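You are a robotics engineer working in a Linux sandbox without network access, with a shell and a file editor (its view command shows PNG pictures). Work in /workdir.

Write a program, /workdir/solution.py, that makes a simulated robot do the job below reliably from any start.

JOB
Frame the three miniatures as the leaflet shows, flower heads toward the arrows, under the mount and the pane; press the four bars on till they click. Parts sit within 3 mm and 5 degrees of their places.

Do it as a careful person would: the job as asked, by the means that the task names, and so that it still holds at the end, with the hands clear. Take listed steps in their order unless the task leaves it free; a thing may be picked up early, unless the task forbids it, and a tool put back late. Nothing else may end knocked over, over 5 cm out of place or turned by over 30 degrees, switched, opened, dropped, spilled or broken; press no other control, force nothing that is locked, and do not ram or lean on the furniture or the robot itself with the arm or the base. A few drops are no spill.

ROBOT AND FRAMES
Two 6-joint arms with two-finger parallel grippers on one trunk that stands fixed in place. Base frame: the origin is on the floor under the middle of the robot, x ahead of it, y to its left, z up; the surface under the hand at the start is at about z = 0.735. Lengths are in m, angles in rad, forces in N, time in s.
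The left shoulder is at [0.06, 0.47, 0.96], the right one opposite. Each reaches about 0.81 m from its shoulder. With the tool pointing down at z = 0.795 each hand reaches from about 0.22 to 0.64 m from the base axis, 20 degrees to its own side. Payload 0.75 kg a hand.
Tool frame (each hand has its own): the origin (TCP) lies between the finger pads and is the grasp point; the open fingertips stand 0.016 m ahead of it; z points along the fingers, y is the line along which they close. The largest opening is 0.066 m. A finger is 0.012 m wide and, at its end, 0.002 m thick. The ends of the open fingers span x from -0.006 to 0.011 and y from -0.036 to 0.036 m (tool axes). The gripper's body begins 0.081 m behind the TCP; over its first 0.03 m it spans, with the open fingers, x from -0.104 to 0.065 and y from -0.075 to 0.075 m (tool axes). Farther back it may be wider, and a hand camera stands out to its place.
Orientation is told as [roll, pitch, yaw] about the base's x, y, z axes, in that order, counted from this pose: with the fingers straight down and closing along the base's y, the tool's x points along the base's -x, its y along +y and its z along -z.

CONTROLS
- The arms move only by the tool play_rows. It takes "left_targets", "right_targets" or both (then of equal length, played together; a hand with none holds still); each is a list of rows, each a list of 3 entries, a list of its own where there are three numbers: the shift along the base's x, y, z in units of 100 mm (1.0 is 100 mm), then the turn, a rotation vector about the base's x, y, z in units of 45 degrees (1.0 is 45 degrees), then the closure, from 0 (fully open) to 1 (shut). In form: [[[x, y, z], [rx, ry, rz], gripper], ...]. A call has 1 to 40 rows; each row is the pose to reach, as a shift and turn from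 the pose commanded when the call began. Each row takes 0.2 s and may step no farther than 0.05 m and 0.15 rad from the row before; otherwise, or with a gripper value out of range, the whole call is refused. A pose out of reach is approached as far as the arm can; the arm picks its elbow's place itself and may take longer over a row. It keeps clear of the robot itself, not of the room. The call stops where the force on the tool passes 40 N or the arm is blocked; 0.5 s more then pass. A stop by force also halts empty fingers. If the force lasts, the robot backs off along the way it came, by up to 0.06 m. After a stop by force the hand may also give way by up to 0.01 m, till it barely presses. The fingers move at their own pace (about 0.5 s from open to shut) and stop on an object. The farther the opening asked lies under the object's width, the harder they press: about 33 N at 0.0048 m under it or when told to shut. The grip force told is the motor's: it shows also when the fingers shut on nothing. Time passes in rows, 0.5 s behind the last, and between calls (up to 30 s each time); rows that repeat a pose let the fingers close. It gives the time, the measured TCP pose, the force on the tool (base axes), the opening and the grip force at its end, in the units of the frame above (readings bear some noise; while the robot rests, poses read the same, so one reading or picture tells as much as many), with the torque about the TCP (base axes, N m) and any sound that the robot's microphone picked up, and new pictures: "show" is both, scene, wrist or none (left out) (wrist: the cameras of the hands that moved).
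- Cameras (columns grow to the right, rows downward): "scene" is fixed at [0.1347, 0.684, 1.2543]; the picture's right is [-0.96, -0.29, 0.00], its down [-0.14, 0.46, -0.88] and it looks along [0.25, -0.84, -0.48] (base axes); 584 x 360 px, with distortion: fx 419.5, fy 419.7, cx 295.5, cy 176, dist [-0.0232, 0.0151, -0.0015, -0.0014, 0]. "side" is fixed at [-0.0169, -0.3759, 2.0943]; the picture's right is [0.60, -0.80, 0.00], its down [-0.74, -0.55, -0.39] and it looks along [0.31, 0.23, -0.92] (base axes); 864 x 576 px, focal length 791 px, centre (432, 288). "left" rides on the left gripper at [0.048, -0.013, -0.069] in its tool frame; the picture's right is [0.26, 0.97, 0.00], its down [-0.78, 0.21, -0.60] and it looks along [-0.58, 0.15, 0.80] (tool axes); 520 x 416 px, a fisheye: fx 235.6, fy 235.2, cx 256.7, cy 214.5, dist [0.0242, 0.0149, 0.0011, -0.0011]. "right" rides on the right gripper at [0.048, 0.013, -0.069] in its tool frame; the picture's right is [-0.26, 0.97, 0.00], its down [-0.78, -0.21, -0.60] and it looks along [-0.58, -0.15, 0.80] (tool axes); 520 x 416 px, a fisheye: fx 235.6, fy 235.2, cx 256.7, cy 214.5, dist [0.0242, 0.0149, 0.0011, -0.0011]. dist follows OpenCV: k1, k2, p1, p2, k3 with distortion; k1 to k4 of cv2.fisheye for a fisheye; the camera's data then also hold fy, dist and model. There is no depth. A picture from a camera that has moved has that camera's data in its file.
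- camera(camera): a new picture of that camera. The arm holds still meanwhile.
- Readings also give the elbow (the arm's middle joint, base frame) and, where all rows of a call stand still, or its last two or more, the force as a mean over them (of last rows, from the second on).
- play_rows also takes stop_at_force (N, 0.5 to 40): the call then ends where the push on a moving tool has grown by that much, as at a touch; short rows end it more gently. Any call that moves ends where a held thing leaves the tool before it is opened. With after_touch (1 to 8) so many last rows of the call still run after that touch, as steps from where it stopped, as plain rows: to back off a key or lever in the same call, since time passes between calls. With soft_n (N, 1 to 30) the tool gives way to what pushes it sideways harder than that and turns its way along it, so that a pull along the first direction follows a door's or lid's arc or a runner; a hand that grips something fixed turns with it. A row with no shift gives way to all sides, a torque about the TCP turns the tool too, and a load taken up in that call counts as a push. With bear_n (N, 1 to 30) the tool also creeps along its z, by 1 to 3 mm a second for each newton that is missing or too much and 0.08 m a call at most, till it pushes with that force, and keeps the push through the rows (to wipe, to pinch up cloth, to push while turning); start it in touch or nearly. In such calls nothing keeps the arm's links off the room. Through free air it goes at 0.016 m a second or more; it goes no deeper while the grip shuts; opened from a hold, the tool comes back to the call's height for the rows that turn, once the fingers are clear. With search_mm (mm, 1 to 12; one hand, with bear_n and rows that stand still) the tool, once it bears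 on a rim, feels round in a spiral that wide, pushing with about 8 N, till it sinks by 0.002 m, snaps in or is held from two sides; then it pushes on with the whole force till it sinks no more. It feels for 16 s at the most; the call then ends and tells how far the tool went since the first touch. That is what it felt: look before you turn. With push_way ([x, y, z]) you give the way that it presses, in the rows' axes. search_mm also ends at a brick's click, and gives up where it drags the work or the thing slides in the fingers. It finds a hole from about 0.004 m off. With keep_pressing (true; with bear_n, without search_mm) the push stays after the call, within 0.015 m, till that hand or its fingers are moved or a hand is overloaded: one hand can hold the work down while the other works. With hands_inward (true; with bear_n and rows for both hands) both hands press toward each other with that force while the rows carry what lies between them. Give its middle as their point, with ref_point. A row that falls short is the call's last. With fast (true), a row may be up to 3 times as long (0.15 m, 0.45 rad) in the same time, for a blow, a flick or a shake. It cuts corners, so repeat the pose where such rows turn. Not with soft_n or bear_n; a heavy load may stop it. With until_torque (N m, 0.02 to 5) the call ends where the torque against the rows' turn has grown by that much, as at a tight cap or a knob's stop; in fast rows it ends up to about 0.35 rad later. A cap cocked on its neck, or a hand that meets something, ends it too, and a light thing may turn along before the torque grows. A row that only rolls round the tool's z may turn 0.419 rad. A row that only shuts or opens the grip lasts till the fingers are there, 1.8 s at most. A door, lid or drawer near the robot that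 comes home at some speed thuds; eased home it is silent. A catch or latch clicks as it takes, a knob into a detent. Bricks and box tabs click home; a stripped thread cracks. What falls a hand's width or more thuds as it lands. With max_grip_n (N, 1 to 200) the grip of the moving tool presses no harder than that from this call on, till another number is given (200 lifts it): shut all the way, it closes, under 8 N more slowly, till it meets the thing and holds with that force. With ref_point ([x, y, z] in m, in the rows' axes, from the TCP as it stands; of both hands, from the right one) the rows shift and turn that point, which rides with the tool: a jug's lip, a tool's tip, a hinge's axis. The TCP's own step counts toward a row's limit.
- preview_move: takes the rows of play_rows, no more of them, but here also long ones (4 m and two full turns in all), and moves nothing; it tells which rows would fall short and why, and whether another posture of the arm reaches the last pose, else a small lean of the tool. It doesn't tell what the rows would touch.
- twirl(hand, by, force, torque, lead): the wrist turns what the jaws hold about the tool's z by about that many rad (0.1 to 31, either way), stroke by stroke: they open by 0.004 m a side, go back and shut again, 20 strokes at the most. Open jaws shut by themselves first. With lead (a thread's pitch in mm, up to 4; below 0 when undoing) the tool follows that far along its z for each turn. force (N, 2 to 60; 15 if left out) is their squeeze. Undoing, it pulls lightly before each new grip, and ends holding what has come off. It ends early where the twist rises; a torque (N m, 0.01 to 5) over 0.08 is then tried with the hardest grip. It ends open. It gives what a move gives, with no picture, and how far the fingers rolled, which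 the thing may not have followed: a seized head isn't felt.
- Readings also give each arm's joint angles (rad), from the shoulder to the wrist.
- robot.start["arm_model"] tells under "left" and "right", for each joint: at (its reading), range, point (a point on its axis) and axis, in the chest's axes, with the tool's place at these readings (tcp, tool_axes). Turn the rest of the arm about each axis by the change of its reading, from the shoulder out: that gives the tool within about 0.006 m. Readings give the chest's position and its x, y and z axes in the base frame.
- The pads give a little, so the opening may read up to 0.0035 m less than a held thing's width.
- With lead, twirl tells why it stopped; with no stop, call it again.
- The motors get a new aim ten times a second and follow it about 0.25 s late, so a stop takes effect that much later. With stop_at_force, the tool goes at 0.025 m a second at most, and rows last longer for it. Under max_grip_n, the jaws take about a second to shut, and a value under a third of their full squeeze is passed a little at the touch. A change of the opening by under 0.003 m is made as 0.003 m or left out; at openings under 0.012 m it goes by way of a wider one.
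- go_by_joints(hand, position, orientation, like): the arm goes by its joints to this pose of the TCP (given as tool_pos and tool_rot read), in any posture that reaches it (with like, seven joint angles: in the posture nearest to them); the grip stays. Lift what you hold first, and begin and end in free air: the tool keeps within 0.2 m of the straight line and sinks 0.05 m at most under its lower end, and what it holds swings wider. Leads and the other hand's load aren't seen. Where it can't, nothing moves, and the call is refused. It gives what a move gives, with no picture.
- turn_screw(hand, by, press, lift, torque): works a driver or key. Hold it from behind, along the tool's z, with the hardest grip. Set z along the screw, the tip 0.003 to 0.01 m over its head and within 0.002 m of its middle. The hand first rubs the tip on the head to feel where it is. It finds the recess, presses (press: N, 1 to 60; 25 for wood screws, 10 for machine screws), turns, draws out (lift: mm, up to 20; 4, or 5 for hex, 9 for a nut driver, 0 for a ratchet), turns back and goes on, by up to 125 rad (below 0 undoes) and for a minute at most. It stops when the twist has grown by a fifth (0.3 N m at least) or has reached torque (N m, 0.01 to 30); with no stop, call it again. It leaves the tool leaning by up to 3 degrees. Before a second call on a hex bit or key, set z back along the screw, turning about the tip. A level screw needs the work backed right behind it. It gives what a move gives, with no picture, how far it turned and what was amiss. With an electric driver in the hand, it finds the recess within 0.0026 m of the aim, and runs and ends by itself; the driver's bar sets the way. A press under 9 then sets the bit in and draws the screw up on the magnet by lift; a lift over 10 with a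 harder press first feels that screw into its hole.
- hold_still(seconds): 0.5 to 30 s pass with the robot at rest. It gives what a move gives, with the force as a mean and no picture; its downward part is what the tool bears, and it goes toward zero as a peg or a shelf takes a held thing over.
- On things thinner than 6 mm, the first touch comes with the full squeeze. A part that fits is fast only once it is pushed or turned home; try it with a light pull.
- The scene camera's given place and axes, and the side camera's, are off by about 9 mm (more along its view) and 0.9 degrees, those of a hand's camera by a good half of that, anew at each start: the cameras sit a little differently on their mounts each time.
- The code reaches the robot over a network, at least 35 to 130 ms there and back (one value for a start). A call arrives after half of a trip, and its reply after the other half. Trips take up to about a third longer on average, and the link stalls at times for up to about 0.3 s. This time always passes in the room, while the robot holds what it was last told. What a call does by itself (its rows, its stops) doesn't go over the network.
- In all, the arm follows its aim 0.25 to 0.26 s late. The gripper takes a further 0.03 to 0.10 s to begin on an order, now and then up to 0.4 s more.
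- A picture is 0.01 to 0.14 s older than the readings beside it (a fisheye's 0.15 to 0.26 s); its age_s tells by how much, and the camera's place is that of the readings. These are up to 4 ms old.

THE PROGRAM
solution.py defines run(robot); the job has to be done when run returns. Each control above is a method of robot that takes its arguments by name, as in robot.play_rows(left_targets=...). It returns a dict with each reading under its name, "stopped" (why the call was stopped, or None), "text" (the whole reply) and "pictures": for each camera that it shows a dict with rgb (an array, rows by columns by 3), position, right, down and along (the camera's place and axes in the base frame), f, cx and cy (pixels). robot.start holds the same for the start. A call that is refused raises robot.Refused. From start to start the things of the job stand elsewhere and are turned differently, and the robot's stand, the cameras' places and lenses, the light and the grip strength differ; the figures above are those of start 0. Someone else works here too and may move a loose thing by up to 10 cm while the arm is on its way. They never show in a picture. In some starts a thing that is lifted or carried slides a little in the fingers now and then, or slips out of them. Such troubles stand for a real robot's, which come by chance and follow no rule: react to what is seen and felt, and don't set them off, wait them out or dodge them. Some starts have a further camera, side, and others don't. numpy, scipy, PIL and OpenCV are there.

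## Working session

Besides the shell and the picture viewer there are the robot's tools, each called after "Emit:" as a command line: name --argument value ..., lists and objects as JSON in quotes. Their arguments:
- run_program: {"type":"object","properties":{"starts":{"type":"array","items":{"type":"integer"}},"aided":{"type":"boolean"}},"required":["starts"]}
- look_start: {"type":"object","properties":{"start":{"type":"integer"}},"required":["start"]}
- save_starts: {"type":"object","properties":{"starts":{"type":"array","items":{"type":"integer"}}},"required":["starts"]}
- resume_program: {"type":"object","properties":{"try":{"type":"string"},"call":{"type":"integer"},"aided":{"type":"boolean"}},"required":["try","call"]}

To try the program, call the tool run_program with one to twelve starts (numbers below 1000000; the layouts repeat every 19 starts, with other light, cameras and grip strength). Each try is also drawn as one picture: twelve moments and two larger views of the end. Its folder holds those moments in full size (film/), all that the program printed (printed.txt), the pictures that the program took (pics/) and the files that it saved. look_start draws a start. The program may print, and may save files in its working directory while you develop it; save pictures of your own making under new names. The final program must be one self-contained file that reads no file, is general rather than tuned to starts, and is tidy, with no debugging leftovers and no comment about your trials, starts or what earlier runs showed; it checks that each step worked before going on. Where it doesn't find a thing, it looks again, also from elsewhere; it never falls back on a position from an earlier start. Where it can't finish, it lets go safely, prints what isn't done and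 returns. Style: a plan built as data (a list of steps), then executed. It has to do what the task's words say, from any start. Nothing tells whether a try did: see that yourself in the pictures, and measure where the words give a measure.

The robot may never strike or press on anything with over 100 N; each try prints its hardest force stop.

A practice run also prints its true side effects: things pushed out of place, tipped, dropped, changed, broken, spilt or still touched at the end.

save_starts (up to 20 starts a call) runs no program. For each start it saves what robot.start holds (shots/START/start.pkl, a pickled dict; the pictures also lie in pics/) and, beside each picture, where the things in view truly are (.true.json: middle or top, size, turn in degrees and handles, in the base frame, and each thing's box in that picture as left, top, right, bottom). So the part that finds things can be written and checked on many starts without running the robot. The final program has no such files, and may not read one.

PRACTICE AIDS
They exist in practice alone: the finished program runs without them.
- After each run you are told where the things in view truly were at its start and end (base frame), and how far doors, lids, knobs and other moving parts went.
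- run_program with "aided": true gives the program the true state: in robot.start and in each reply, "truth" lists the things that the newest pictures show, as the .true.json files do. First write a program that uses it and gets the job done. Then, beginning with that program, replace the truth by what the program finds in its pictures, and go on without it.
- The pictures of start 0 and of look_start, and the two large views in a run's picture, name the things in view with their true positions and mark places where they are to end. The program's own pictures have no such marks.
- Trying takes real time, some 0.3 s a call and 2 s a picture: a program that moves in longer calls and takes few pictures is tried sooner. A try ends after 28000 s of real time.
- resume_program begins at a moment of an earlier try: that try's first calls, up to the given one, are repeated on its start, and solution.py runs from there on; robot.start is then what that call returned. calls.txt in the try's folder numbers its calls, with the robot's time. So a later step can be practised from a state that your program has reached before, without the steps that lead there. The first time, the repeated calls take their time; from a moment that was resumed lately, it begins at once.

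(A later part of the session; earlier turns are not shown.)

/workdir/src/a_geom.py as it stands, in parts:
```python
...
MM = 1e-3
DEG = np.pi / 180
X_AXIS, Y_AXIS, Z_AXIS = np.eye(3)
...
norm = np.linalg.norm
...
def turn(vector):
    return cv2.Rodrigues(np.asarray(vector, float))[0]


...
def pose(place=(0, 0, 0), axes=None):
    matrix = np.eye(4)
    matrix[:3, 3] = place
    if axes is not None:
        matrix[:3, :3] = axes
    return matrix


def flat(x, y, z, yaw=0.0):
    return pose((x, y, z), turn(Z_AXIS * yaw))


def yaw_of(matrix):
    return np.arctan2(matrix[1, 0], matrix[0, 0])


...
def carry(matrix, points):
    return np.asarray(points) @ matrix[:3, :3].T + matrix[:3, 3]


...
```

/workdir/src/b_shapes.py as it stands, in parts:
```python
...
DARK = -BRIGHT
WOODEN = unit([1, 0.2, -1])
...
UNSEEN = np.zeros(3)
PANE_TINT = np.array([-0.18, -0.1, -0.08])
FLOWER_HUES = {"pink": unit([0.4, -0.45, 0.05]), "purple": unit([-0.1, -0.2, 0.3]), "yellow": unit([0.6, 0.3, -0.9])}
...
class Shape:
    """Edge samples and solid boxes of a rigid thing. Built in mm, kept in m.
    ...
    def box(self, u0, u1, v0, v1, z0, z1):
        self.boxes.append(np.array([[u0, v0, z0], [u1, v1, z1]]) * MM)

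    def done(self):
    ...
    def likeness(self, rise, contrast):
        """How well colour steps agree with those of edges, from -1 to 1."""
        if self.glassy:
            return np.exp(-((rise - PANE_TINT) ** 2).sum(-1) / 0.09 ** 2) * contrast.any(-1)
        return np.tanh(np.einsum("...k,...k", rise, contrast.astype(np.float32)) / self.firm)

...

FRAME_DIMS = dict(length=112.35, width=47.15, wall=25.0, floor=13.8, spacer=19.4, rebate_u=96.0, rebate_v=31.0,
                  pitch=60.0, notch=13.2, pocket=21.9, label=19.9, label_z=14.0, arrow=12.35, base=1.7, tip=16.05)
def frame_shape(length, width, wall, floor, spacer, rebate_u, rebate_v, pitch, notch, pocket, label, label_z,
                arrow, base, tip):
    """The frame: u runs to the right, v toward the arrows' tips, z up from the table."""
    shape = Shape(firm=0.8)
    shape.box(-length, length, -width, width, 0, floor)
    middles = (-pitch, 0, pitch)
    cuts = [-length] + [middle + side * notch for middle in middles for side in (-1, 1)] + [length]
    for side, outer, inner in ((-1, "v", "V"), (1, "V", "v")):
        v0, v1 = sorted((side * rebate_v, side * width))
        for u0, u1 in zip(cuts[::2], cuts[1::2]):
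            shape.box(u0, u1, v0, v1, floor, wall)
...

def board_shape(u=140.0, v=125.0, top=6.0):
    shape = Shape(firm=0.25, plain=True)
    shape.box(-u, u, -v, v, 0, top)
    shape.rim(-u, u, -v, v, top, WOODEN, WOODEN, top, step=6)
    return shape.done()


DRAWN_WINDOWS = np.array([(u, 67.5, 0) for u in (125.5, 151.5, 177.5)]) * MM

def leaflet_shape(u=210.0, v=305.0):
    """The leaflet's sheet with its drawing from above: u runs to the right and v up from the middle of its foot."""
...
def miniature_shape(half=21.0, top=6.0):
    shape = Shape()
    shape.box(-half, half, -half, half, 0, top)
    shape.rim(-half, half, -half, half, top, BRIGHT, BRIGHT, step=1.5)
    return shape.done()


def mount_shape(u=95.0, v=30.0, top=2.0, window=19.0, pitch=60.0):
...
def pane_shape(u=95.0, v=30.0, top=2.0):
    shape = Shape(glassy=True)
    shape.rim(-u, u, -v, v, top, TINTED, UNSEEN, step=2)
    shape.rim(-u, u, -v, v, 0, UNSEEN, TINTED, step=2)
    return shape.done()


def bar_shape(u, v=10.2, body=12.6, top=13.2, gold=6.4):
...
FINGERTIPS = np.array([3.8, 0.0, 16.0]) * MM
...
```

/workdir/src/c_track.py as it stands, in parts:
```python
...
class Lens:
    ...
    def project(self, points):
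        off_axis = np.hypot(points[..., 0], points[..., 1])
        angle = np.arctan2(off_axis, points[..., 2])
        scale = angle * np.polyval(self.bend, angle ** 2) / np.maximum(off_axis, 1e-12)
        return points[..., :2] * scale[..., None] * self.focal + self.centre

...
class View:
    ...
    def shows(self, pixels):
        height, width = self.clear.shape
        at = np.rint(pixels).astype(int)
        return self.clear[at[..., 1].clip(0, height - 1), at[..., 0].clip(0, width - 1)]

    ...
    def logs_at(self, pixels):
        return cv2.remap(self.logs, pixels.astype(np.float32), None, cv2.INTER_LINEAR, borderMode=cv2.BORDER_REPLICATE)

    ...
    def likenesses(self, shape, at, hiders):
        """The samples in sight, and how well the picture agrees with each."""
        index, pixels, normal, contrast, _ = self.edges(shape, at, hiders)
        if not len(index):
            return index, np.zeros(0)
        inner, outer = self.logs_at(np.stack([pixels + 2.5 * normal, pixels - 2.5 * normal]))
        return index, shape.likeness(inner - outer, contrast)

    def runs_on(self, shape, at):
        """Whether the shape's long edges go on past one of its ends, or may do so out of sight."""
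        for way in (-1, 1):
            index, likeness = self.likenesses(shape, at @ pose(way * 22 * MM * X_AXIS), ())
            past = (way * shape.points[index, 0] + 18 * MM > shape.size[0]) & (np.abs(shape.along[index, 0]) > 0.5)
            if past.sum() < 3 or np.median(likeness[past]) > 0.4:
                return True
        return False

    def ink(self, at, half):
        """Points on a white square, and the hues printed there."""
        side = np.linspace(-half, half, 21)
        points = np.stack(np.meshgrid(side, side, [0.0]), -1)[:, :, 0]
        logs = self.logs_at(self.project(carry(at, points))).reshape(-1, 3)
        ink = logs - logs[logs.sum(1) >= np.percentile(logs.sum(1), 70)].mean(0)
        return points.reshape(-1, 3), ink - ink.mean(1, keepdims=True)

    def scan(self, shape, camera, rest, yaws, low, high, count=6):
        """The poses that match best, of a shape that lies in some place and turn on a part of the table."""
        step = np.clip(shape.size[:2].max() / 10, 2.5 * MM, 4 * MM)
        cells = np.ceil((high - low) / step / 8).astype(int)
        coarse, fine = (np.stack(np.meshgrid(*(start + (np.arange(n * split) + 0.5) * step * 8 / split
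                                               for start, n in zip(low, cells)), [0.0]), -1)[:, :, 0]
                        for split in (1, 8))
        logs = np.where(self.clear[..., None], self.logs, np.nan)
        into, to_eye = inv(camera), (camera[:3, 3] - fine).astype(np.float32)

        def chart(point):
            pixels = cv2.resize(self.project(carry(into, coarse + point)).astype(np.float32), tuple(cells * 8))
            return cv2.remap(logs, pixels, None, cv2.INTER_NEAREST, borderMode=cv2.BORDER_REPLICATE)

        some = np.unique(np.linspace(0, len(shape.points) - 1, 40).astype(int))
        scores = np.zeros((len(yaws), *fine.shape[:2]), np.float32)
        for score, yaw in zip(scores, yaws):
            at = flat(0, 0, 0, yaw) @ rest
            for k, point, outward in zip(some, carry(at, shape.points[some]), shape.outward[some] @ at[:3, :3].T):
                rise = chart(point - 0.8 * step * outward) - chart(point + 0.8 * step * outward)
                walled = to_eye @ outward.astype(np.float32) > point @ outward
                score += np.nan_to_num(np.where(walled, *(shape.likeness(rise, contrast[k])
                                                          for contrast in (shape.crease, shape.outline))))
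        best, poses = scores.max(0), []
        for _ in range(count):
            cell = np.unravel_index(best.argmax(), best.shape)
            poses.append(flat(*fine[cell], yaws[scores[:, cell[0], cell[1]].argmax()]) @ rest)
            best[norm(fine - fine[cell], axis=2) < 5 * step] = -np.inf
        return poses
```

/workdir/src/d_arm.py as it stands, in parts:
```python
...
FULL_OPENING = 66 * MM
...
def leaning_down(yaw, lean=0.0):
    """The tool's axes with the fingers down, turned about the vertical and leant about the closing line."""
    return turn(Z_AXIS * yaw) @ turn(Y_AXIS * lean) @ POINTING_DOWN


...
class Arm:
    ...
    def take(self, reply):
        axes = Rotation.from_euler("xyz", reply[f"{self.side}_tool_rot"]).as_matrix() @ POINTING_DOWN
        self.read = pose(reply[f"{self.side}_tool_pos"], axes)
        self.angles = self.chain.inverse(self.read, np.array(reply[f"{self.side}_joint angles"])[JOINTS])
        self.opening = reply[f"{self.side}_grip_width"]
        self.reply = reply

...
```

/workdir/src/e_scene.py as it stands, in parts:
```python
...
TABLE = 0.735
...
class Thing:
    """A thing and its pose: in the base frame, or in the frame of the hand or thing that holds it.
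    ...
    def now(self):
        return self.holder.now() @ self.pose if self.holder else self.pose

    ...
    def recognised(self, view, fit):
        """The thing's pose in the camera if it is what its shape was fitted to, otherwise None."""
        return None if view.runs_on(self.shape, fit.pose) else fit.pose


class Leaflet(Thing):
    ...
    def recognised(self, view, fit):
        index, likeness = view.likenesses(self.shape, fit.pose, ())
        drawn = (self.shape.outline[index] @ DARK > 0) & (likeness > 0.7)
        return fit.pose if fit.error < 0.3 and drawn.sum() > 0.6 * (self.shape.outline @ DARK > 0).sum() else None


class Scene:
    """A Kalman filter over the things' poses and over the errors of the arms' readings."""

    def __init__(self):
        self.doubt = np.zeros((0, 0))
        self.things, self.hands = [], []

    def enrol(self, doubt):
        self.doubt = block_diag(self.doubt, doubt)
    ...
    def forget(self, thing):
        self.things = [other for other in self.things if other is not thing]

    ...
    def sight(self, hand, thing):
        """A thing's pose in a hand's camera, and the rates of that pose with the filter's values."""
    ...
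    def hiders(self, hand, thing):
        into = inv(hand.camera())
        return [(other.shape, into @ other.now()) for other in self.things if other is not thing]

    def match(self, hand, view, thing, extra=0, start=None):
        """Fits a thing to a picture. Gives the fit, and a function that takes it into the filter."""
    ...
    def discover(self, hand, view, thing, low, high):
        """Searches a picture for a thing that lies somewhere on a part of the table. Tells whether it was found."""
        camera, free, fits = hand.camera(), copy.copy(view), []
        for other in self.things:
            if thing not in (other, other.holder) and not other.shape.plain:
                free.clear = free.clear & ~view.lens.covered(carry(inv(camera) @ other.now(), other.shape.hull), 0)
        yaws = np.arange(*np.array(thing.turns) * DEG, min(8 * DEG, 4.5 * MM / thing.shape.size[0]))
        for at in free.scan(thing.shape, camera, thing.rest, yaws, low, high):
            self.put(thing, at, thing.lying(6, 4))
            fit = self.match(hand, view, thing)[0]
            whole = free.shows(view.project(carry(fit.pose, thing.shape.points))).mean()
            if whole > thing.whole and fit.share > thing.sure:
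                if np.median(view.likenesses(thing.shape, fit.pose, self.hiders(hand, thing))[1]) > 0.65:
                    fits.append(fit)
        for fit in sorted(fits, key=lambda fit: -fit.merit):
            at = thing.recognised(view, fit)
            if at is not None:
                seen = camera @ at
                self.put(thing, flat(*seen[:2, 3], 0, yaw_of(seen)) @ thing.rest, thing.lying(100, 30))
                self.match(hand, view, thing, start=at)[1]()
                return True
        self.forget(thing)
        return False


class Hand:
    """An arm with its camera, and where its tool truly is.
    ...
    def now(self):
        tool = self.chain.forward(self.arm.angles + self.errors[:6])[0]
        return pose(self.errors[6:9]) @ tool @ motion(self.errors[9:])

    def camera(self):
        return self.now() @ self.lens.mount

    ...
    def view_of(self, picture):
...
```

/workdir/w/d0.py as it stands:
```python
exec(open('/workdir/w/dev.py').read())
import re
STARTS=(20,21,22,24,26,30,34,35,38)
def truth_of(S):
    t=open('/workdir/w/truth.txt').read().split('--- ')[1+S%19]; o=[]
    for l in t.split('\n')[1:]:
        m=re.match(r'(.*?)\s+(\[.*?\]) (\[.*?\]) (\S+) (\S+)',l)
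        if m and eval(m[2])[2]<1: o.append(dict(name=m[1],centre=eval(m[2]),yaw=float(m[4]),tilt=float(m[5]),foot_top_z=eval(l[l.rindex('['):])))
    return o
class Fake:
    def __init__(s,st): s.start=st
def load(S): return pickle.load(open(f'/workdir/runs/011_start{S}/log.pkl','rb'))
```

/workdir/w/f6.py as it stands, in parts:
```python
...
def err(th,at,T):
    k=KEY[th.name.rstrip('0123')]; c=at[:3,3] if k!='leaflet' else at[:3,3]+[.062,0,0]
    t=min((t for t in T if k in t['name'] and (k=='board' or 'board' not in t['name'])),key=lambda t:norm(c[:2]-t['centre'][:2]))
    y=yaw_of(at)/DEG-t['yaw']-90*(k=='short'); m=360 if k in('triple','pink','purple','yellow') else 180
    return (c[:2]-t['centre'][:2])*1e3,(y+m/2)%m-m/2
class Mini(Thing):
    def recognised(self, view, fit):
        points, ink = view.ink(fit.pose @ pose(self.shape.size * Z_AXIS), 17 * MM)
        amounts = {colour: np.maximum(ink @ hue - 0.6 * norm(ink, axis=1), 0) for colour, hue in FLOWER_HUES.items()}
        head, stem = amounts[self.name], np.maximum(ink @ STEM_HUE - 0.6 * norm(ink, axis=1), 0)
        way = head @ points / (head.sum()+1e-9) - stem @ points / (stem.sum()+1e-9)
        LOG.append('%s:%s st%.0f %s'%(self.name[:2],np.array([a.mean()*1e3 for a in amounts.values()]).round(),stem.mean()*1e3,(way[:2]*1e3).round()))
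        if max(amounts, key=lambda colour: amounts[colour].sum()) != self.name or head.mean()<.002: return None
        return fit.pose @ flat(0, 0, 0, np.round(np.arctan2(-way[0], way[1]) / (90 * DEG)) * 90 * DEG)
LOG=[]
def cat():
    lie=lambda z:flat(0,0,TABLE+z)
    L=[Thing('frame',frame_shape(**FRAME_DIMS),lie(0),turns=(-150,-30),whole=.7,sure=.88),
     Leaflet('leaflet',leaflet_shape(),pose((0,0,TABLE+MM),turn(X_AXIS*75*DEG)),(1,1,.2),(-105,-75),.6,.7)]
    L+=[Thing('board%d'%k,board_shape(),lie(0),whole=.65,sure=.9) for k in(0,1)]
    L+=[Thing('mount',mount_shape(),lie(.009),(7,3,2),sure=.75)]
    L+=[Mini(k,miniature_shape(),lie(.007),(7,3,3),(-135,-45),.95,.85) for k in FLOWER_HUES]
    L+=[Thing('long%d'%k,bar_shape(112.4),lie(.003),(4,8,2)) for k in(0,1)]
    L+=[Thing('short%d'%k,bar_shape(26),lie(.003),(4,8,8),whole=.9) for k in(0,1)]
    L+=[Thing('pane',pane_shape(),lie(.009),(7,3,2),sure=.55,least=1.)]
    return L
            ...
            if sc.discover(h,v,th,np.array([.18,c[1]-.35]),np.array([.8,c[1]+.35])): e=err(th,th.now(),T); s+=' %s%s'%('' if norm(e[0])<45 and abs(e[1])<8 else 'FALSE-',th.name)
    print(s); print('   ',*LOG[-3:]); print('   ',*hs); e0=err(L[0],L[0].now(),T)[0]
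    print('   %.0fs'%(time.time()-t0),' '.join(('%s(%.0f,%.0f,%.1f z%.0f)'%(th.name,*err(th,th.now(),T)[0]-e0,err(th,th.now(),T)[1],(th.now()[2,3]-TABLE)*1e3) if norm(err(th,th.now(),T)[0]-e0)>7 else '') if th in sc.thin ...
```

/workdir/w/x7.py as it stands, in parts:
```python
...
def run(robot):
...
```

```bash
cat /tmp/o1 /tmp/o2
```

```text
== 20 |4 frame leaflet mount pink yellow long0 short0 |0 purple short1 |3 board0 FALSE-long1 |1 |2 |5 |7 board1 |6 |8 |9
    pu:[ 0.  1. 59.] st1 [-5.  3.] ye:[ 0.  0. 59.] st1 [-4. 16.] pu:[ 0. 16.  1.] st0 [-0.  9.]
    5:[[4, 0, 2], [0, 2, -2], [1, -3, 4]] 8:[[5, -1, 2], [0, 2, -2], [1, -4, 5]] 9:[[8, 0, 3], [0, 3, -3], [1, -11, 12]]
   115s          long1(-211,404,7.2 z3)   NO-pane
== 21 |4 frame leaflet pink purple yellow short0 short1 |0 board0 |3 FALSE-long0 |1 |2 |5 |7 board1 long1 |6 |8 |9
    pu:[ 0.  0. 76.] st1 [-5.  2.] pu:[ 0. 16.  1.] st0 [-1.  8.] ye:[ 0.  0. 77.] st1 [-4. 15.]
    5:[[5, 0, 2], [0, 2, -2], [0, -3, 3]] 8:[[7, -1, 3], [0, 2, -2], [1, -8, 9]] 9:[[10, 0, 4], [0, 3, -3], [2, -15, 17]]
   150s     NO-mount    long0(-155,601,4.4 z3)    NO-pane
== 22 |4 frame purple yellow short0 |0 board0 mount pink |3 |1 |2 |5 board1 long0 short1 |7 long1 |6 |8 |9
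    pu:[ 1. 13.  2.] st0 [-1. 10.] ye:[ 0.  0. 81.] st0 [-4. 15.] pi:[36.  0.  1.] st2 [-4. 14.]
   
   137s  NO-leaflet           NO-pane
== 24 |4 frame leaflet board0 pink yellow long0 |0 board1 purple |3 |1 mount |2 |5 long1 short0 |7 short1 |6 |8 |9
    pu:[ 0.  1. 78.] st1 [-3.  5.] ye:[ 0.  1. 77.] st1 [-4. 15.] pu:[ 0. 16.  1.] st1 [-0. 11.]
    5:[[5, -1, 3], [0, 2, -2], [1, -4, 5]] 8:[[8, -1, 4], [0, 2, -2], [1, -7, 8]] 9:[[11, 0, 4], [1, 3, -3], [2, -15, 17]]
   115s             NO-pane
== 26 |4 leaflet pink long0 short0 short1 |0 yellow |3 purple |1 frame board0 mount |2 |5 board1 long1 |7 |6 |8 |9
    pu:[ 0.  1. 62.] st1 [6. 6.] ye:[ 0.  1. 62.] st1 [-5. 15.] pu:[ 0. 15.  0.] st1 [-1. 11.]
    5:[[5, -1, 3], [1, 2, -2], [1, -5, 5]] 8:[[6, -1, 3], [1, 2, -1], [1, -6, 6]] 9:[[10, -1, 5], [1, 3, -3], [2, -14, 16]]
   134s          long1(4,-14,0.4 z5)   NO-pane
== 30 |4 frame leaflet purple short0 |0 board0 mount pink yellow |3 |1 |2 |5 long0 |7 long1 short1 |6 board1 |8 |9
    pu:[ 0. 12.  1.] st0 [ 0. 16.] pi:[33.  0.  2.] st1 [-5. 15.] ye:[ 0.  0. 78.] st1 [-4. 16.]
    5:[[3, -1, 2], [0, 1, -1], [2, -1, 2]] 8:[[6, -1, 3], [1, 2, -2], [1, -7, 8]] 9:[[9, -1, 4], [1, 2, -2], [1, -15, 16]]
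   147s             NO-pane
== 34 |4 leaflet board0 pink long0 short0 |0 frame board1 purple yellow long1 |3 mount FALSE-short1 |1 |2 |5 |7 |6 |8 |9
    pu:[ 0.  0. 76.] st1 [-1.  1.] pu:[ 0. 15.  1.] st1 [-1. 13.] ye:[ 0.  0. 76.] st1 [-4. 15.]
    5:[[7, -1, 4], [1, 2, -2], [1, -7, 8]] 8:[[7, -1, 4], [1, 2, -2], [1, -8, 8]] 9:[[10, -1, 5], [1, 3, -2], [2, -13, 15]]
   104s            short1(22,283,-18.4 z3) NO-pane
== 35 |4 leaflet |0 pink FALSE-yellow |3 FALSE-board0 purple |1 frame board1 mount |2 |5 long0 long1 short0 short1 |7 |6 |8 |9
    pu:[0. 1. 3.] st0 [ 7. 11.] ye:[0. 1. 3.] st0 [-15.   6.] pu:[ 1. 10.  2.] st0 [-1. 16.]
    5:[[1, 0, 1], [0, 1, -1], [0, 0, 0]] 8:[[7, -1, 4], [0, 2, -2], [1, -8, 8]] 9:[[10, 0, 4], [0, 3, -3], [2, -16, 17]]
   132s   board0(-18,13,89.9 z-0)     yellow(135,-200,88.9 z4)     NO-pane
== 38 |4 frame leaflet FALSE-pink purple FALSE-yellow short0 |0 |3 |1 mount |2 |5 long0 long1 |7 short1 |6 |8 |9
    pu:[ 1.  0. 81.] st0 [ 4. -7.] pu:[ 0. 15.  1.] st1 [-3.  4.] ye:[ 1.  0. 82.] st0 [-11.  -7.]
    5:[[0, 0, 0], [0, 0, 0], [0, 0, 0]] 8:[[6, -1, 3], [1, 2, -1], [1, -6, 7]] 9:[[10, -1, 5], [1, 3, -3], [2, -14, 15]]
   132s   NO-board0 NO-board1         NO-pane
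```

```bash
cd /workdir; python3 - <<'E'
s=open('src/b_shapes.py').read()
s=s.replace('''            return np.exp(-((rise - PANE_TINT) ** 2).sum(-1) / 0.09 ** 2) * contrast.any(-1)
        return np.tanh(np.einsum("...k,...k", rise, contrast.astype(np.float32)) / self.firm)''','''            off = rise - PANE_TINT
            return np.exp(-(off * off) @ np.full(3, 1 / 0.13 ** 2, np.float32)) * contrast.any(-1)
        contrast = (contrast / self.firm).astype(np.float32)
        return np.tanh(rise @ contrast if contrast.ndim == 1 else (rise * contrast).sum(1))''').replace("PANE_TINT = np.array([-0.18, -0.1, -0.08])","PANE_TINT = np.array([-0.18, -0.1, -0.08], np.float32)")
open('src/b_shapes.py','w').write(s)
E
cat > /tmp/v.py <<'E'
exec(open('/workdir/w/f6.py').read().split('for S in [int')[0])
import cProfile,pstats
_m=Scene.match; ON=[0]
def m(self,hand,view,th,*a,**k):
    fit,acc=_m(self,hand,view,th,*a,**k)
    if ON[0] and 'start' not in k:
        e=err(th,hand.camera()@fit.pose,T)
        if norm(e[0])<40 and abs(e[1])<10:
            idx,l=view.likenesses(th.shape,fit.pose,self.hiders(hand,th)); print('   cand',e[0].round(),'%.1f share %.2f err %.2f whole %.2f like %.2f'%(e[1],fit.share,fit.error,view.shows(view.project(carry(fit.pose,th.shape.points))).mean(),np.median(l)),view.runs_on(th.shape,fit.pose))
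    return fit,acc
Scene.match=m
for S,name,views in((21,'mount',(0,3)),(38,'board0',(0,7)),(22,'leaflet',(4,5)),(22,'pane',(1,)),(35,'pane',(1,)),(26,'pane',(2,)),(38,'pink',(4,))):
    st,log=load(S); T=truth_of(S); sc=Scene(); H={s:Hand(Fake(st),sc,s) for s in('left','right')}; L={t.name:t for t in cat()}
    for i in views:
        side,rep,pic=log[i]; h=H[side]; h.arm.take(rep); v=h.view_of(pic); c=h.camera()[:3,3]; ON[0]=1; t0=time.time(); print(S,name,i)
        ok=sc.discover(h,v,L[name],np.array([.18,c[1]-.35]),np.array([.8,c[1]+.35])); print('  ',ok,'%.1fs'%(time.time()-t0),LOG[-2:]); sc.forget(L[name]); LOG.clear()
ON[0]=0
cProfile.run("sc.discover(h,v,L['short0'],np.array([.18,c[1]-.35]),np.array([.8,c[1]+.35]));sc.discover(h,v,L['long0'],np.array([.18,c[1]-.35]),np.array([.8,c[1]+.35]))",'/tmp/p'); pstats.Stats('/tmp/p').sort_stats('tottime').print_stats(7)
E
export OMP_NUM_THREADS=1 OPENBLAS_NUM_THREADS=1; python3 /tmp/v.py | cut -c1-170
```

```text
21 mount 0
   cand [-15.  15.] 4.1 share 0.95 err 0.30 whole 0.88 like 0.90 True
   cand [-14.  16.] 5.1 share 0.90 err 0.34 whole 0.88 like 0.89 True
   cand [-10.  33.] 2.2 share 0.73 err 0.29 whole 0.88 like 0.62 True
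   cand [-15.  16.] 4.2 share 0.85 err 0.29 whole 0.88 like 0.90 True
   cand [-15.  15.] 4.4 share 0.94 err 0.30 whole 0.88 like 0.90 True
   False 2.2s []
21 mount 3
   cand [5. 6.] 4.6 share 0.84 err 0.22 whole 0.79 like 0.84 False
   False 2.1s []
38 board0 0
   cand [-20.  -1.] 3.1 share 1.00 err 0.24 whole 0.88 like 0.88 True
   cand [-27.  -2.] 3.5 share 0.88 err 0.29 whole 0.88 like 0.87 True
   cand [-10.   0.] 2.6 share 0.98 err 0.28 whole 0.87 like 0.88 True
   False 2.8s []
38 board0 7
   cand [-3.  8.] -0.9 share 0.86 err 0.18 whole 0.84 like 0.91 True
   cand [-5. 10.] -0.9 share 0.77 err 0.34 whole 0.84 like 0.90 False
   cand [-4.  4.] -0.8 share 0.69 err 0.28 whole 0.84 like 0.91 True
   cand [-14.  15.] -0.8 share 0.74 err 0.27 whole 0.83 like 0.85 False
   False 2.9s []
22 leaflet 4
   cand [9. 4.] 3.6 share 0.92 err 0.38 whole 0.87 like 0.99 True
   cand [24. 26.] 3.1 share 0.73 err 0.30 whole 0.85 like 0.80 True
   cand [19.  5.] 1.0 share 0.77 err 0.20 whole 0.87 like 0.66 True
   cand [8. 8.] 2.1 share 0.96 err 0.35 whole 0.86 like 0.99 True
   cand [33. -3.] -1.0 share 0.75 err 0.39 whole 1.00 like 0.95 True
   cand [16. -2.] 4.9 share 0.88 err 0.31 whole 0.90 like 0.94 True
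   True 1.1s []
22 leaflet 5
   False 1.5s []
22 pane 1
   cand [ 5. -2.] 0.4 share 0.85 err 0.27 whole 0.95 like 0.57 False
   cand [ 15. -35.] 1.1 share 0.45 err 0.14 whole 1.00 like 0.00 False
   False 3.4s []
35 pane 1
   cand [  4. -14.] -1.3 share 1.00 err 0.30 whole 0.80 like 0.69 False
   True 3.1s []
26 pane 2
   cand [ -5. -10.] 2.9 share 0.70 err 0.34 whole 1.00 like 0.56 False
   cand [-5. -9.] 1.8 share 0.78 err 0.37 whole 1.00 like 0.53 False
   cand [37. -5.] 0.3 share 0.50 err 0.23 whole 1.00 like 0.00 False
   False 3.6s []
38 pink 4
   cand [-6.  4.] -0.4 share 1.00 err 0.12 whole 1.00 like 1.00 False
   True 0.9s ['pi:[38.  0.  5.] st0 [-10.   9.]']
Wed Dec 30 23:18:59 2026    /tmp/p

         717596 function calls (716309 primitive calls) in 3.907 seconds

   Ordered by: internal time
   List reduced from 302 to 7 due to restriction <7>

   ncalls  tottime  percall  cumtime  percall filename:lineno(function)
     8894    0.817    0.000    0.817    0.000 {remap}
        2    0.413    0.206    2.500    1.250 /workdir/src/c_track.py:232(scan)
    13140    0.336    0.000    0.525    0.000 /workdir/src/c_track.py:38(project)
     8160    0.221    0.000    0.221    0.000 {resize}
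     8168    0.218    0.000    0.223    0.000 /workdir/src/b_shapes.py:61(likeness)
       12    0.165    0.014    0.326    0.027 /workdir/src/c_track.py:169(guesses)
```

```bash
cd /workdir; python3 - <<'E'
s=open('src/b_shapes.py').read()
s=s.replace("return np.exp(-(off * off) @ np.full(3, 1 / 0.13 ** 2, np.float32)) * contrast.any(-1)","return 1.4 * np.exp(-(off * off) @ np.full(3, 1 / 0.13 ** 2, np.float32)) * contrast.any(-1)").replace("agree with those of edges, from -1 to 1.","agree with those of edges: about 1 where they do.")
open('src/b_shapes.py','w').write(s)
s=open('src/c_track.py').read()
a=s.index("    def runs_on("); b=s.index("    def ink(")
s=s[:a]+'''    def ends(self, shape, at, axis):
        """For both ends of a shape along an axis: 1 if its edges stop there, -1 if they go on, 0 if out of sight."""
        verdicts = []
        for way in (-axis, axis):
            index, likeness = self.likenesses(shape, at @ pose(22 * MM * way), ())
            past = (shape.points[index] @ way + 18 * MM > shape.size @ axis) & (np.abs(shape.along[index] @ way) > 0.5)
            verdicts.append(0 if past.sum() < 3 else 1 if np.median(likeness[past]) < 0.45 else -1)
        return verdicts

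'''+s[b:]
s=s.replace('''                walled = to_eye @ outward.astype(np.float32) > point @ outward
                score += np.nan_to_num(np.where(walled, *(shape.likeness(rise, contrast[k])
                                                          for contrast in (shape.crease, shape.outline))))
''','''                likeness = shape.likeness(rise, shape.outline[k])
                if (shape.crease[k] != shape.outline[k]).any():
                    walled = to_eye @ outward.astype(np.float32) > point @ outward
                    likeness = np.where(walled, shape.likeness(rise, shape.crease[k]), likeness)
                score += cv2.patchNaNs(likeness.astype(np.float32), 0)
''')
open('src/c_track.py','w').write(s)
s=open('src/e_scene.py').read()
s=s.replace('''        return None if view.runs_on(self.shape, fit.pose) else fit.pose
''','''        ends = [view.ends(self.shape, fit.pose, axis) for axis in (X_AXIS, Y_AXIS)]
        return fit.pose if np.min(ends) >= 0 and np.max(ends, 1).all() else None
''').replace("fit.error < 0.3 and drawn","fit.error < 0.4 and drawn")
open('src/e_scene.py','w').write(s)
s=open('w/f6.py').read()
a=s.index('class Mini'); b=s.index('LOG=[]')
s=s[:a]+'''class Mini(Thing):
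    def recognised(self, view, fit):
        points, ink = view.ink(fit.pose @ pose(self.shape.size * Z_AXIS), 18 * MM)
        heads = {colour: np.maximum(ink @ hue - 0.6 * norm(ink, axis=1), 0) for colour, hue in FLOWER_HUES.items()}
        head = heads[self.name]
        if max(heads, key=lambda colour: heads[colour].sum()) != self.name or head.mean() < 0.007:
            return None
        u, v, _ = head @ points / head.sum()
        LOG.append('%s:%s %.1f %.1f'%(self.name[:2],np.array([a.mean()*1e3 for a in heads.values()]).round(),u*1e3,v*1e3))
        return fit.pose @ flat(0, 0, 0, np.round(np.arctan2(-u, v) / (90 * DEG)) * 90 * DEG)
class Bar(Thing):
    def recognised(self, view, fit):
        index, likeness = view.likenesses(self.shape, fit.pose, ())
        sides = [likeness[self.shape.outward[index, 1] * way > 0.5] for way in (-1, 1)]
        flanked = all(len(side) > 5 and np.median(side) > 0.6 for side in sides)
        LOG.append('%s %s'%(self.name,np.array([np.median(s) for s in sides])))
        return fit.pose if flanked and min(view.ends(self.shape, fit.pose, X_AXIS)) > 0 else None
'''+s[b:]
s=s.replace("Thing('long","Bar('long").replace("Thing('short","Bar('short").replace("whole=.65,sure=.9","whole=.7,sure=.8").replace("*LOG[-3:]","*LOG").replace("print('   ',*hs);","")
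open('w/f6.py','w').write(s)
E
export OMP_NUM_THREADS=1 OPENBLAS_NUM_THREADS=1; time (python3 w/f6.py 20 21 22 24 26 > /tmp/o1 2>&1 &  python3 w/f6.py 30 34 35 38 >/tmp/o2 2>&1; wait); cat /tmp/o1 /tmp/o2 | cut -c1-420
```

```text
== 20 |4 frame leaflet FALSE-board0 mount pink yellow short0 |0 board1 purple |3 |1 long0 |2 |5 !board0:0.28 long1 |7 short1 |6 !board0:0.24 |8 |9
    pi:[28.  0.  1.] -0.4 4.6 ye:[ 0.  1. 52.] -0.1 4.2 long0 [0.98 0.76] long0 [0.98 0.73] long0 [0.98 0.79] long0 [0.95 0.38] long0 [0.95 0.38] short0 [0.62 0.91] short1 [0.99 0.76] short1 [0.99 0.8 ] short1 [0.99 0.8 ] short1 [0.56 0.99] short1 [0.99 0.8 ] short1 [0.98 0.8 ] pu:[ 0. 14.  1.] -0.3 5.6 long0 [0.95 0.22] short1 [0.96 0.58] short1 [0.96 0.57] short1 [0.96 0.58] short1 [0.96 0.58] short1 [0.96 0.58] lo
   60s   board0(11,-16,89.4 z-0)          NO-pane
== 21 |4 frame leaflet mount pink purple yellow short0 short1 |0 board0 |3 |1 |2 |5 |7 board1 long0 |6 long1 |8 |9
    pi:[34.  0.  1.] -0.3 4.5 pu:[ 0. 15.  1.] -0.6 5.7 ye:[ 0.  0. 69.] -0.2 4.1 short0 [0.93 0.92] short1 [0.99 0.61] long0 [0.74 0.43] long0 [0.73 0.46] long0 [0.75 0.44] long0 [0.75 0.52] long0 [0.92 0.55] long0 [0.98 0.74] long1 [0.95 0.54] long1 [0.94 0.49] long1 [0.94 0.49] long1 [0.93 0.42] long1 [0.94 0.37] long1 [0.94 0.77]
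   66s             NO-pane
== 22 |4 frame leaflet board0 purple yellow |0 mount pink pane |3 |1 |2 |5 board1 long0 short0 short1 |7 |6 long1 |8 |9
    pu:[ 1. 12.  3.] 0.6 6.3 ye:[ 0.  0. 72.] -0.3 3.9 short0 [1.   0.48] short0 [1.   0.49] short0 [1.   0.47] pi:[32.  0.  1.] -0.1 4.8 long0 [0.96 0.6 ] short0 [0.87 0.92] short1 [0.86 0.97] long1 [0.99 0.55] long1 [0.99 0.28] long1 [0.99 0.14] long1 [0.99 0.7 ]
   57s             
== 24 |4 frame leaflet board0 mount pink yellow long0 |0 board1 purple |3 |1 pane |2 |5 long1 |7 |6 short0 |8 |9
    pi:[35.  0.  1.] -0.2 4.5 ye:[ 0.  1. 69.] -0.3 4.1 long0 [0.76 0.72] short0 [0.98 0.62] short0 [0.98 0.62] short0 [0.98 0.62] pu:[ 0. 14.  1.] -0.1 5.7 short0 [ 0.92 -0.04] long1 [0.74 0.55] long1 [0.93 0.76] short0 [0.43 0.95] short0 [0.45 0.95] short0 [0.47 0.95] short0 [0.93 0.65]
   50s            NO-short1 
== 26 |4 leaflet board0 board1 pink long0 short0 |0 frame yellow |3 mount purple |1 |2 pane |5 long1 |7 short1 |6 |8 |9
    pi:[24.  0.  5.] -0.3 4.6 long0 [0.83 0.6 ] long0 [0.83 0.61] short0 [0.92 0.7 ] short1 [0.99 0.46] short1 [0.99 0.62] short1 [0.98 0.61] short1 [0.98 0.61] short1 [0.99 0.62] short1 [0.98 0.61] ye:[ 0.  1. 55.] -0.8 4.2 short1 [0.99 0.59] short1 [0.99 0.56] pu:[ 0. 14.  1.] -0.3 5.4 short1 [0.95 0.73] short1 [0.95 0.72] short1 [0.95 0.73] short1 [0.95 0.71] short1 [0.96 0.71] short1 [0.96 0.71] long1 [0.95 0.75]
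   55s             
== 30 |4 frame leaflet purple short0 |0 board0 mount pink yellow pane |3 |1 |2 |5 |7 board1 |6 long0 long1 short1 |8 |9
    pu:[ 0. 11.  2.] 0.4 6.2 short0 [0.7  0.96] pi:[30.  0.  3.] -0.1 4.8 ye:[ 0.  0. 70.] -0.2 4.2 short1 [0.83 0.55] short1 [0.82 0.64] long0 [0.95 0.55] long0 [0.95 0.52] short1 [0.96 0.62] short1 [0.96 0.61] short1 [0.96 0.49] short1 [0.96 0.59] short1 [0.95 0.58] short1 [0.95 0.57] long0 [0.99 0.55] long0 [1.   0.56] long0 [0.99 0.54] short1 [1.   0.65] short1 [1.   0.66] short1 [1.   0.56] short1 [0.99 0.69] sh
   59s             
== 34 |4 leaflet board0 pink long0 short0 |0 frame board1 purple yellow |3 mount |1 pane |2 |5 long1 short1 |7 |6 |8 !short1:0.51 |9
    pi:[30.  0.  1.] -0.4 4.5 long0 [0.87 0.94] short0 [0.93 0.93] short1 [0.96 0.68] short1 [0.96 0.69] short1 [0.96 0.67] short1 [0.96 0.7 ] pu:[ 0. 14.  1.] -0.1 6.0 ye:[ 0.  0. 68.] -0.3 4.1 long1 [0.95 0.53] long1 [0.95 0.3 ] long1 [0.95 0.09] short1 [0.96 0.56] short1 [0.96 0.54] short1 [0.95 0.54] short1 [0.95 0.51] short1 [0.95 0.52] short1 [0.95 0.5 ] long1 [0.94 0.8 ] short1 [0.67 0.96]
   52s          long1(-4,-14,-0.5 z5)   
== 35 |4 frame |0 FALSE-leaflet |3 purple |1 |2 board0 mount pink yellow |5 !leaflet:0.29 |7 !leaflet:0.52 FALSE-board1 short0 |6 long0 |8 |9
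    long0 [0.87 0.85] long0 [0.87 0.86] long0 [0.83 0.83] short0 [0.92 0.84] short0 [0.92 0.84] short0 [0.91 0.86] short0 [0.89 0.85] short0 [0.91 0.85] pu:[1. 9. 3.] -0.7 6.1 short0 [0.75 0.59] pi:[28.  0.  2.] 0.1 4.8 ye:[ 0.  0. 60.] 0.1 3.9 long0 [0.82 0.31] short0 [0.86 0.83] long0 [1.   0.69]
   89s  leaflet(-345,-11,0.2 z2)  board1(-15,-14,-89.8 z-0)      NO-long1  NO-short1 NO-pane
== 38 |4 frame leaflet pink purple yellow short0 |0 board0 mount pane |3 |1 |2 |5 long0 long1 |7 short1 |6 |8 |9
    pi:[34.  0.  4.] -0.2 4.5 pu:[ 0. 14.  1.] -0.3 5.7 ye:[ 1.  0. 73.] -0.4 3.7 long0 [0.98 0.63] short0 [0.97 0.73] short1 [0.99 0.77] short1 [0.99 0.77] short1 [0.99 0.76] short1 [0.97 0.74] short1 [0.98 0.74] short1 [0.99 0.76] long0 [0.97 0.8 ] long0 [0.97 0.81] long0 [0.96 0.68] short1 [0.99 0.8 ] short1 [0.99 0.81] short1 [0.98 0.79] short1 [0.98 0.77] short1 [0.97 0.77] short1 [0.95 0.75] long0 [0.98 0.8 ] l
   55s    NO-board1         
real	4m50.610s
user	9m0.758s
sys	0m1.210s
```

```bash
cd /workdir; python3 - <<'E'
s=open('src/c_track.py').read()
s=s.replace('''    def ends(self, shape, at, axis):''','''    def sides(self, shape, at, hiders):
        """How well the picture agrees with the edges that face -u, +u, -v and +v."""
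        index, likeness = self.likenesses(shape, at, hiders)
        groups = [likeness[shape.outward[index] @ way > 0.9] for way in (-X_AXIS, X_AXIS, -Y_AXIS, Y_AXIS)]
        return np.array([np.median(group) if len(group) > 3 else 0.0 for group in groups])

    def ends(self, shape, at, axis):''')
open('src/c_track.py','w').write(s)
s=open('src/e_scene.py').read()
a=s.index('    def recognised'); b=s.index('class Scene')
s=s[:a]+'''    def recognised(self, view, at, sides):
        """The thing's pose in the camera if it is what its shape was fitted to, otherwise None."""
        ends = [view.ends(self.shape, at, axis) for axis in (X_AXIS, Y_AXIS)]
        return at if np.sort(sides)[int(self.shape.glassy)] > 0.55 and np.min(ends) >= 0 else None


'''+s[b:]
s=s.replace('''                if np.median(view.likenesses(thing.shape, fit.pose, self.hiders(hand, thing))[1]) > 0.65:
                    fits.append(fit)
        for fit in sorted(fits, key=lambda fit: -fit.merit):
            at = thing.recognised(view, fit)
''','''                fits.append((fit, view.sides(thing.shape, fit.pose, self.hiders(hand, thing))))
        for fit, sides in sorted(fits, key=lambda pair: -pair[0].merit):
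            at = thing.recognised(view, fit.pose, sides)
''')
open('src/e_scene.py','w').write(s)
s=open('src/b_shapes.py').read()
a=s.index('FRAME_DIMS'); b=s.index('    """The frame: u runs')
s=s[:a]+'''def frame_shape(length=112.35, width=47.15, wall=25.0, floor=13.8, spacer=19.4, rebate_u=96.0, rebate_v=31.0,
                pitch=60.0, notch=13.2, pocket=21.9, label=19.9, label_z=14.0, arrow=12.35, base=1.7, tip=16.05):
'''+s[b:]
a=s.index('def board_shape'); b=s.index('DRAWN_WINDOWS')
s=s[:a]+'''def table_shape():
    shape = Shape(plain=True)
    shape.box(0, 1000, -1000, 1000, -20, 0)
    return shape.done()


def board_shape(u=140.0, v=125.0, top=6.0, stands=False):
    """A board, bare or with the stands for the miniatures (toward -v) and the rails for the sheets."""
    shape = Shape(firm=0.25, plain=True)
    shape.box(-u, u, -v, v, 0, top)
    shape.rim(-u, u, -v, v, top, WOODEN, WOODEN, top, step=6)
    if stands:
        for middle in (-80, 0, 80):
            shape.box(middle - 12, middle + 12, -98, -72, top, 11)
        for rail_u, rail_v in itertools.product((-60, 60), (0, 90)):
            shape.box(rail_u - 3, rail_u + 3, rail_v - 25, rail_v + 25, top, 14)
    return shape.done()


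SHEET_STANDS = [flat(u * MM, v * MM, z * MM) for v, z, shifts in (
    (-85, 11, range(-40, 61, 20)), (0, 14, (-40, 0, 40)), (90, 14, (-40, 0, 40))) for u in shifts]
'''+s[b:]
open('src/b_shapes.py','w').write(s)
E
cat > src/f_things.py <<'E'
# ---------------------------------------------------------------- the things of the job

LEANS = np.arange(-20, 36, 5) * DEG
HALF_TURN = flat(0, 0, 0, np.pi)


class Leaflet(Thing):
    def hues(self, view, at):
        """For each window of the drawing from above, how much it shows of each flower's hue."""
        inks = [view.ink(at @ pose(window), 5 * MM)[1].mean(0) for window in DRAWN_WINDOWS]
        return np.array(inks) @ np.array(list(FLOWER_HUES.values())).T

    def recognised(self, view, at, sides):
        index, likeness = view.likenesses(self.shape, at, ())
        drawn = self.shape.outline @ DARK > 0
        paper = view.logs_at(view.project(carry(at, self.shape.points[None, drawn] + 25 * MM * Y_AXIS * 2)))
        white = np.median(paper.min(2)) > np.percentile(view.logs.min(2)[view.clear], 70)
        return at if white and (likeness[drawn[index]] > 0.7).sum() > 0.7 * drawn.sum() else None


@dataclass(eq=False)
class Part(Thing):
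    """A thing that goes into the frame.

    `seats` are its places there, `rim` is how deep it sinks into them, and `proud` how far it then still
    stands above them.
    """
    seats: tuple = ()
    rim: float = 0.0
    proud: float = 0.0

    def holds(self):
        """Where the jaws may close on it: awkwardness, yaw, offset along the jaws, height of the fingertips."""
        raise NotImplementedError

    def stands(self, board):
        return []

    def grips(self):
        """The tool's poses in the part's frame, and how awkward each is."""
        grips, costs = [], []
        for (cost, yaw, offset, tips), flip, lean in itertools.product(self.holds(), (0, np.pi), LEANS):
            axes = leaning_down(yaw + flip, lean)
            place = carry(flat(0, 0, 0, yaw), [offset, 0, tips + 5 * MM * abs(np.sin(lean))])
            grips.append(pose(place - axes @ FINGERTIPS, axes))
            costs.append(cost + (lean / (20 * DEG if lean > 0 else 10 * DEG)) ** 2)
        return np.array(grips), np.array(costs)

    @property
    def width(self):
        return 2 * self.shape.size[1]

    @property
    def opening(self):
        return min(self.width + 12 * MM, FULL_OPENING)


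class Miniature(Part):
    def holds(self):
        return [((offset / 8) ** 2, yaw, offset * MM, 1.2 * MM) for yaw in (0, np.pi / 2) for offset in (-6, -3, 0, 3, 6)]

    def recognised(self, view, at, sides):
        points, ink = view.ink(at @ pose(self.shape.size * Z_AXIS), 18 * MM)
        heads = {colour: np.maximum(ink @ hue - 0.6 * norm(ink, axis=1), 0) for colour, hue in FLOWER_HUES.items()}
        colour = max(heads, key=lambda colour: heads[colour].sum())
        if sides.min() < 0.6 or not self.name.startswith(colour) or heads[colour].mean() < 0.006:
            return None
        u, v, _ = heads[colour] @ points
        return at @ flat(0, 0, 0, np.round(np.arctan2(-u, v) / (90 * DEG)) * 90 * DEG)


class Sheet(Part):
    def holds(self):
        deep = [(abs(notch) / 40 + (offset / 8) ** 2, 0, (notch + offset) * MM, -3 * MM)
                for notch in (-60, 0, 60) for offset in (-6, -3, 0, 3, 6)]
        return deep + [(12 + abs(notch) / 3, 0, notch * MM, 0) for notch in (-60, 0, 60)]

    def stands(self, board):
        return [(board, stand @ flip) for stand in SHEET_STANDS for flip in (np.eye(4), HALF_TURN)]


class Bar(Part):
    def holds(self):
        farthest = 0.7 * self.shape.size[0] - 12 * MM
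        return [((offset / (0.6 * self.shape.size[0])) ** 2, 0, offset, 3 * MM)
                for offset in np.linspace(-farthest, farthest, 7)]

    def recognised(self, view, at, sides):
        flanked = sides[2:].min() > 0.45 and sides[2:].max() > 0.7
        return at if flanked and min(view.ends(self.shape, at, X_AXIS)) > 0 else None


class Kit:
    """Everything that lies on the table."""

    def __init__(self):
        def lying(height):
            return flat(0, 0, TABLE + height * MM)

        def either_way(*seats):
            return tuple(seat @ flip for seat in seats for flip in (np.eye(4), HALF_TURN))

        self.table = Thing("table", table_shape(), lying(0))
        self.frame = Thing("frame", frame_shape(), lying(0), turns=(-150, -30), whole=0.7, sure=0.88)
        self.leaflet = Leaflet("leaflet", leaflet_shape(), lying(1) @ pose(axes=turn(X_AXIS * 75 * DEG)), (1, 1, 0.2),
                               (-110, -70), whole=0.6, sure=0.7)
        self.boards = [Thing(f"{which} board", board_shape(), lying(0), whole=0.7, sure=0.8) for which in ("one", "other")]
        self.miniatures = [Miniature(f"{colour} miniature", miniature_shape(), lying(7), (7, 3, 3), (-135, -45),
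                                     whole=0.95, sure=0.85, rim=5.6 * MM) for colour in FLOWER_HUES]
        self.mount = Sheet("mount", mount_shape(), lying(9), (7, 3, 2), sure=0.75,
                           seats=either_way(flat(0, 0, 19.8 * MM)), rim=5.2 * MM)
        self.pane = Sheet("pane", pane_shape(), lying(9), (7, 3, 2), sure=0.5, least=1.0,
                          seats=either_way(flat(0, 0, 21.8 * MM)), rim=3.2 * MM)
        long_seats = either_way(*(flat(0, v * MM, 25 * MM) for v in (37, -37)))
        short_seats = either_way(*(flat(u * MM, 0, 25 * MM, np.pi / 2) for u in (102, -102)))
        self.long_bars = [Bar(f"{which} long bar", bar_shape(112.4), lying(3), (4, 8, 2), seats=long_seats,
                              rim=6 * MM, proud=1.5 * MM) for which in ("first", "second")]
        self.short_bars = [Bar(f"{which} short bar", bar_shape(26), lying(3), (4, 8, 8), whole=0.9, seats=short_seats,
                               rim=6 * MM, proud=1.5 * MM) for which in ("first", "second")]
        self.parts = [self.mount, *self.miniatures, *self.long_bars, *self.short_bars, self.pane]
        self.things = [self.frame, self.leaflet, *self.boards, *self.parts]
E
mv src/f_move.py src/g_move.py; mv src/g_plan.py w/old/g_plan_v1.py; mv src/h_job.py w/old/h_job_v1.py
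cat > w/f6.py <<'E'
exec(open('/workdir/w/d0.py').read())
KEY=dict(frame='triple',leaflet='leaflet',board='board',mount='mount',pane='pane',long='long',short='short',pink='pink',purple='purple',yellow='yellow')
def err(th,at,T):
    k=next(v for k,v in KEY.items() if k in th.name); c=at[:3,3] if k!='leaflet' else at[:3,3]+[.062,0,0]
    t=min((t for t in T if k in t['name'] and (k=='board' or 'board' not in t['name'])),key=lambda t:norm(c[:2]-t['centre'][:2]))
    y=yaw_of(at)/DEG-t['yaw']-90*(k=='short'); m=360 if k in('triple','pink','purple','yellow') else 180
    return (c[:2]-t['centre'][:2])*1e3,(y+m/2)%m-m/2
nm=lambda th: ''.join(w[:(1 if w in('first','second','one','other') else 5)] for w in th.name.split()[:2] if w!='miniature')
for S in [int(a) for a in sys.argv[1:]] or STARTS:
    st,log=load(S); T=truth_of(S); sc=Scene(); H={s:Hand(Fake(st),sc,s) for s in('left','right')}; K=Kit(); L=K.things; t0=time.time(); s='== %d'%S; hs=[]
    for i in (4,0,3,1,2,5,7,6,8,9):
        side,rep,pic=log[i]; h=H[side]; h.arm.take(rep); v=h.view_of(pic); s+=' |%d'%i
        for th in list(sc.things):
            fit,acc=sc.match(h,v,th)
            if fit.share>.55 and fit.found>=10: acc()
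            elif fit.found>=10: s+=' !%s:%.2f'%(nm(th),fit.share)
        c=h.camera()[:3,3]; miss=set()
        for th in L:
            kind=th.name.split(' ',1)[-1] if 'mini' not in th.name else th.name
            if i>7 or th in sc.things or kind in miss: continue
            if sc.discover(h,v,th,np.array([.18 if th is not K.leaflet else .42,c[1]-.35]),np.array([.8,c[1]+.35])): e=err(th,th.now(),T); s+=' %s%s'%('' if norm(e[0])<45 and abs(e[1])<8 else 'FALSE-',nm(th))
            else: miss.add(kind)
    e0=err(L[0],L[0].now(),T)[0]
    print(s,'  %.0fs'%(time.time()-t0),*(('%s(%.0f,%.0f,%.1f z%.0f)'%(nm(th),*err(th,th.now(),T)[0]-e0,err(th,th.now(),T)[1],(th.now()[2,3]-TABLE)*1e3) if norm(err(th,th.now(),T)[0]-e0)>7 else '') if th in sc.things else 'NO-'+nm(th) for th in L))
E
export OMP_NUM_THREADS=1 OPENBLAS_NUM_THREADS=1; time (python3 w/f6.py 20 21 22 24 26 > /tmp/o1 2>&1 &  python3 w/f6.py 30 34 35 38 >/tmp/o2 2>&1; wait); cat /tmp/o1 /tmp/o2 | cut -c1-420
```

```text
== 20 |4 frame leafl pink yello flong fshort sshort |0 purpl |3 oboard |1 slong pane |2 |5 !pane:0.54 |7 oboard |6 |8 |9   58s     NO-mount        
== 21 |4 frame leafl pink purpl yello fshort sshort |0 oboard FALSE-flong |3 |1 pane |2 |5 |7 oboard slong |6 |8 |9   64s     NO-mount    flong(-156,602,4.3 z2)    
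== 22 |4 frame leafl purpl yello fshort |0 pink pane |3 |1 |2 |5 oboard flong sshort |7 slong |6 |8 |9   71s    NO-oboard NO-mount        
== 24 |4 leafl oboard pink yello flong fshort |0 !fshort:0.46 oboard purpl |3 |1 pane |2 |5 frame slong |7 |6 sshort |8 |9   72s     NO-mount        
== 26 |4 leafl pink flong fshort sshort |0 yello |3 purpl pane |1 frame |2 |5 slong |7 |6 |8 |9   66s   NO-oboard NO-oboard NO-mount        
== 30 |4 FALSE-leafl purpl fshort |0 !purpl:0.53 pink yello pane |3 |1 !purpl:0.49 |2 |5 !pink:0.41 !yello:0.41 !pane:0.31 |7 !leafl:0.44 sshort |6 !leafl:0.51 frame flong |8 |9 !frame:0.51   79s  leafl(45,-10,4.5 z-2) NO-oboard NO-oboard NO-mount pink(-2,-15,0.7 z10) purpl(-22,25,3.2 z4) yello(-3,-16,0.8 z10) flong(13,-15,4.7 z17) NO-slong fshort(10,-9,3.8 z6) sshort(17,-10,2.5 z12) pane(-2,-14,0.7 z12)
== 34 |4 leafl flong fshort |0 pink purpl yello slong |3 frame oboard |1 pane |2 |5 sshort |7 |6 |8 |9   67s    NO-oboard NO-mount        
== 35 |4 FALSE-leafl |0 pink pane |3 purpl |1 yello |2 |5 frame flong fshort sshort |7 |6 slong |8 |9   84s  leafl(14,-2,-0.2 z-0) NO-oboard NO-oboard NO-mount        
== 38 |4 leafl pink purpl yello fshort |0 pane |3 |1 frame |2 |5 flong |7 slong sshort |6 |8 |9   73s   NO-oboard NO-oboard NO-mount        
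real	5m34.086s
user	10m29.062s
sys	0m1.354s
```

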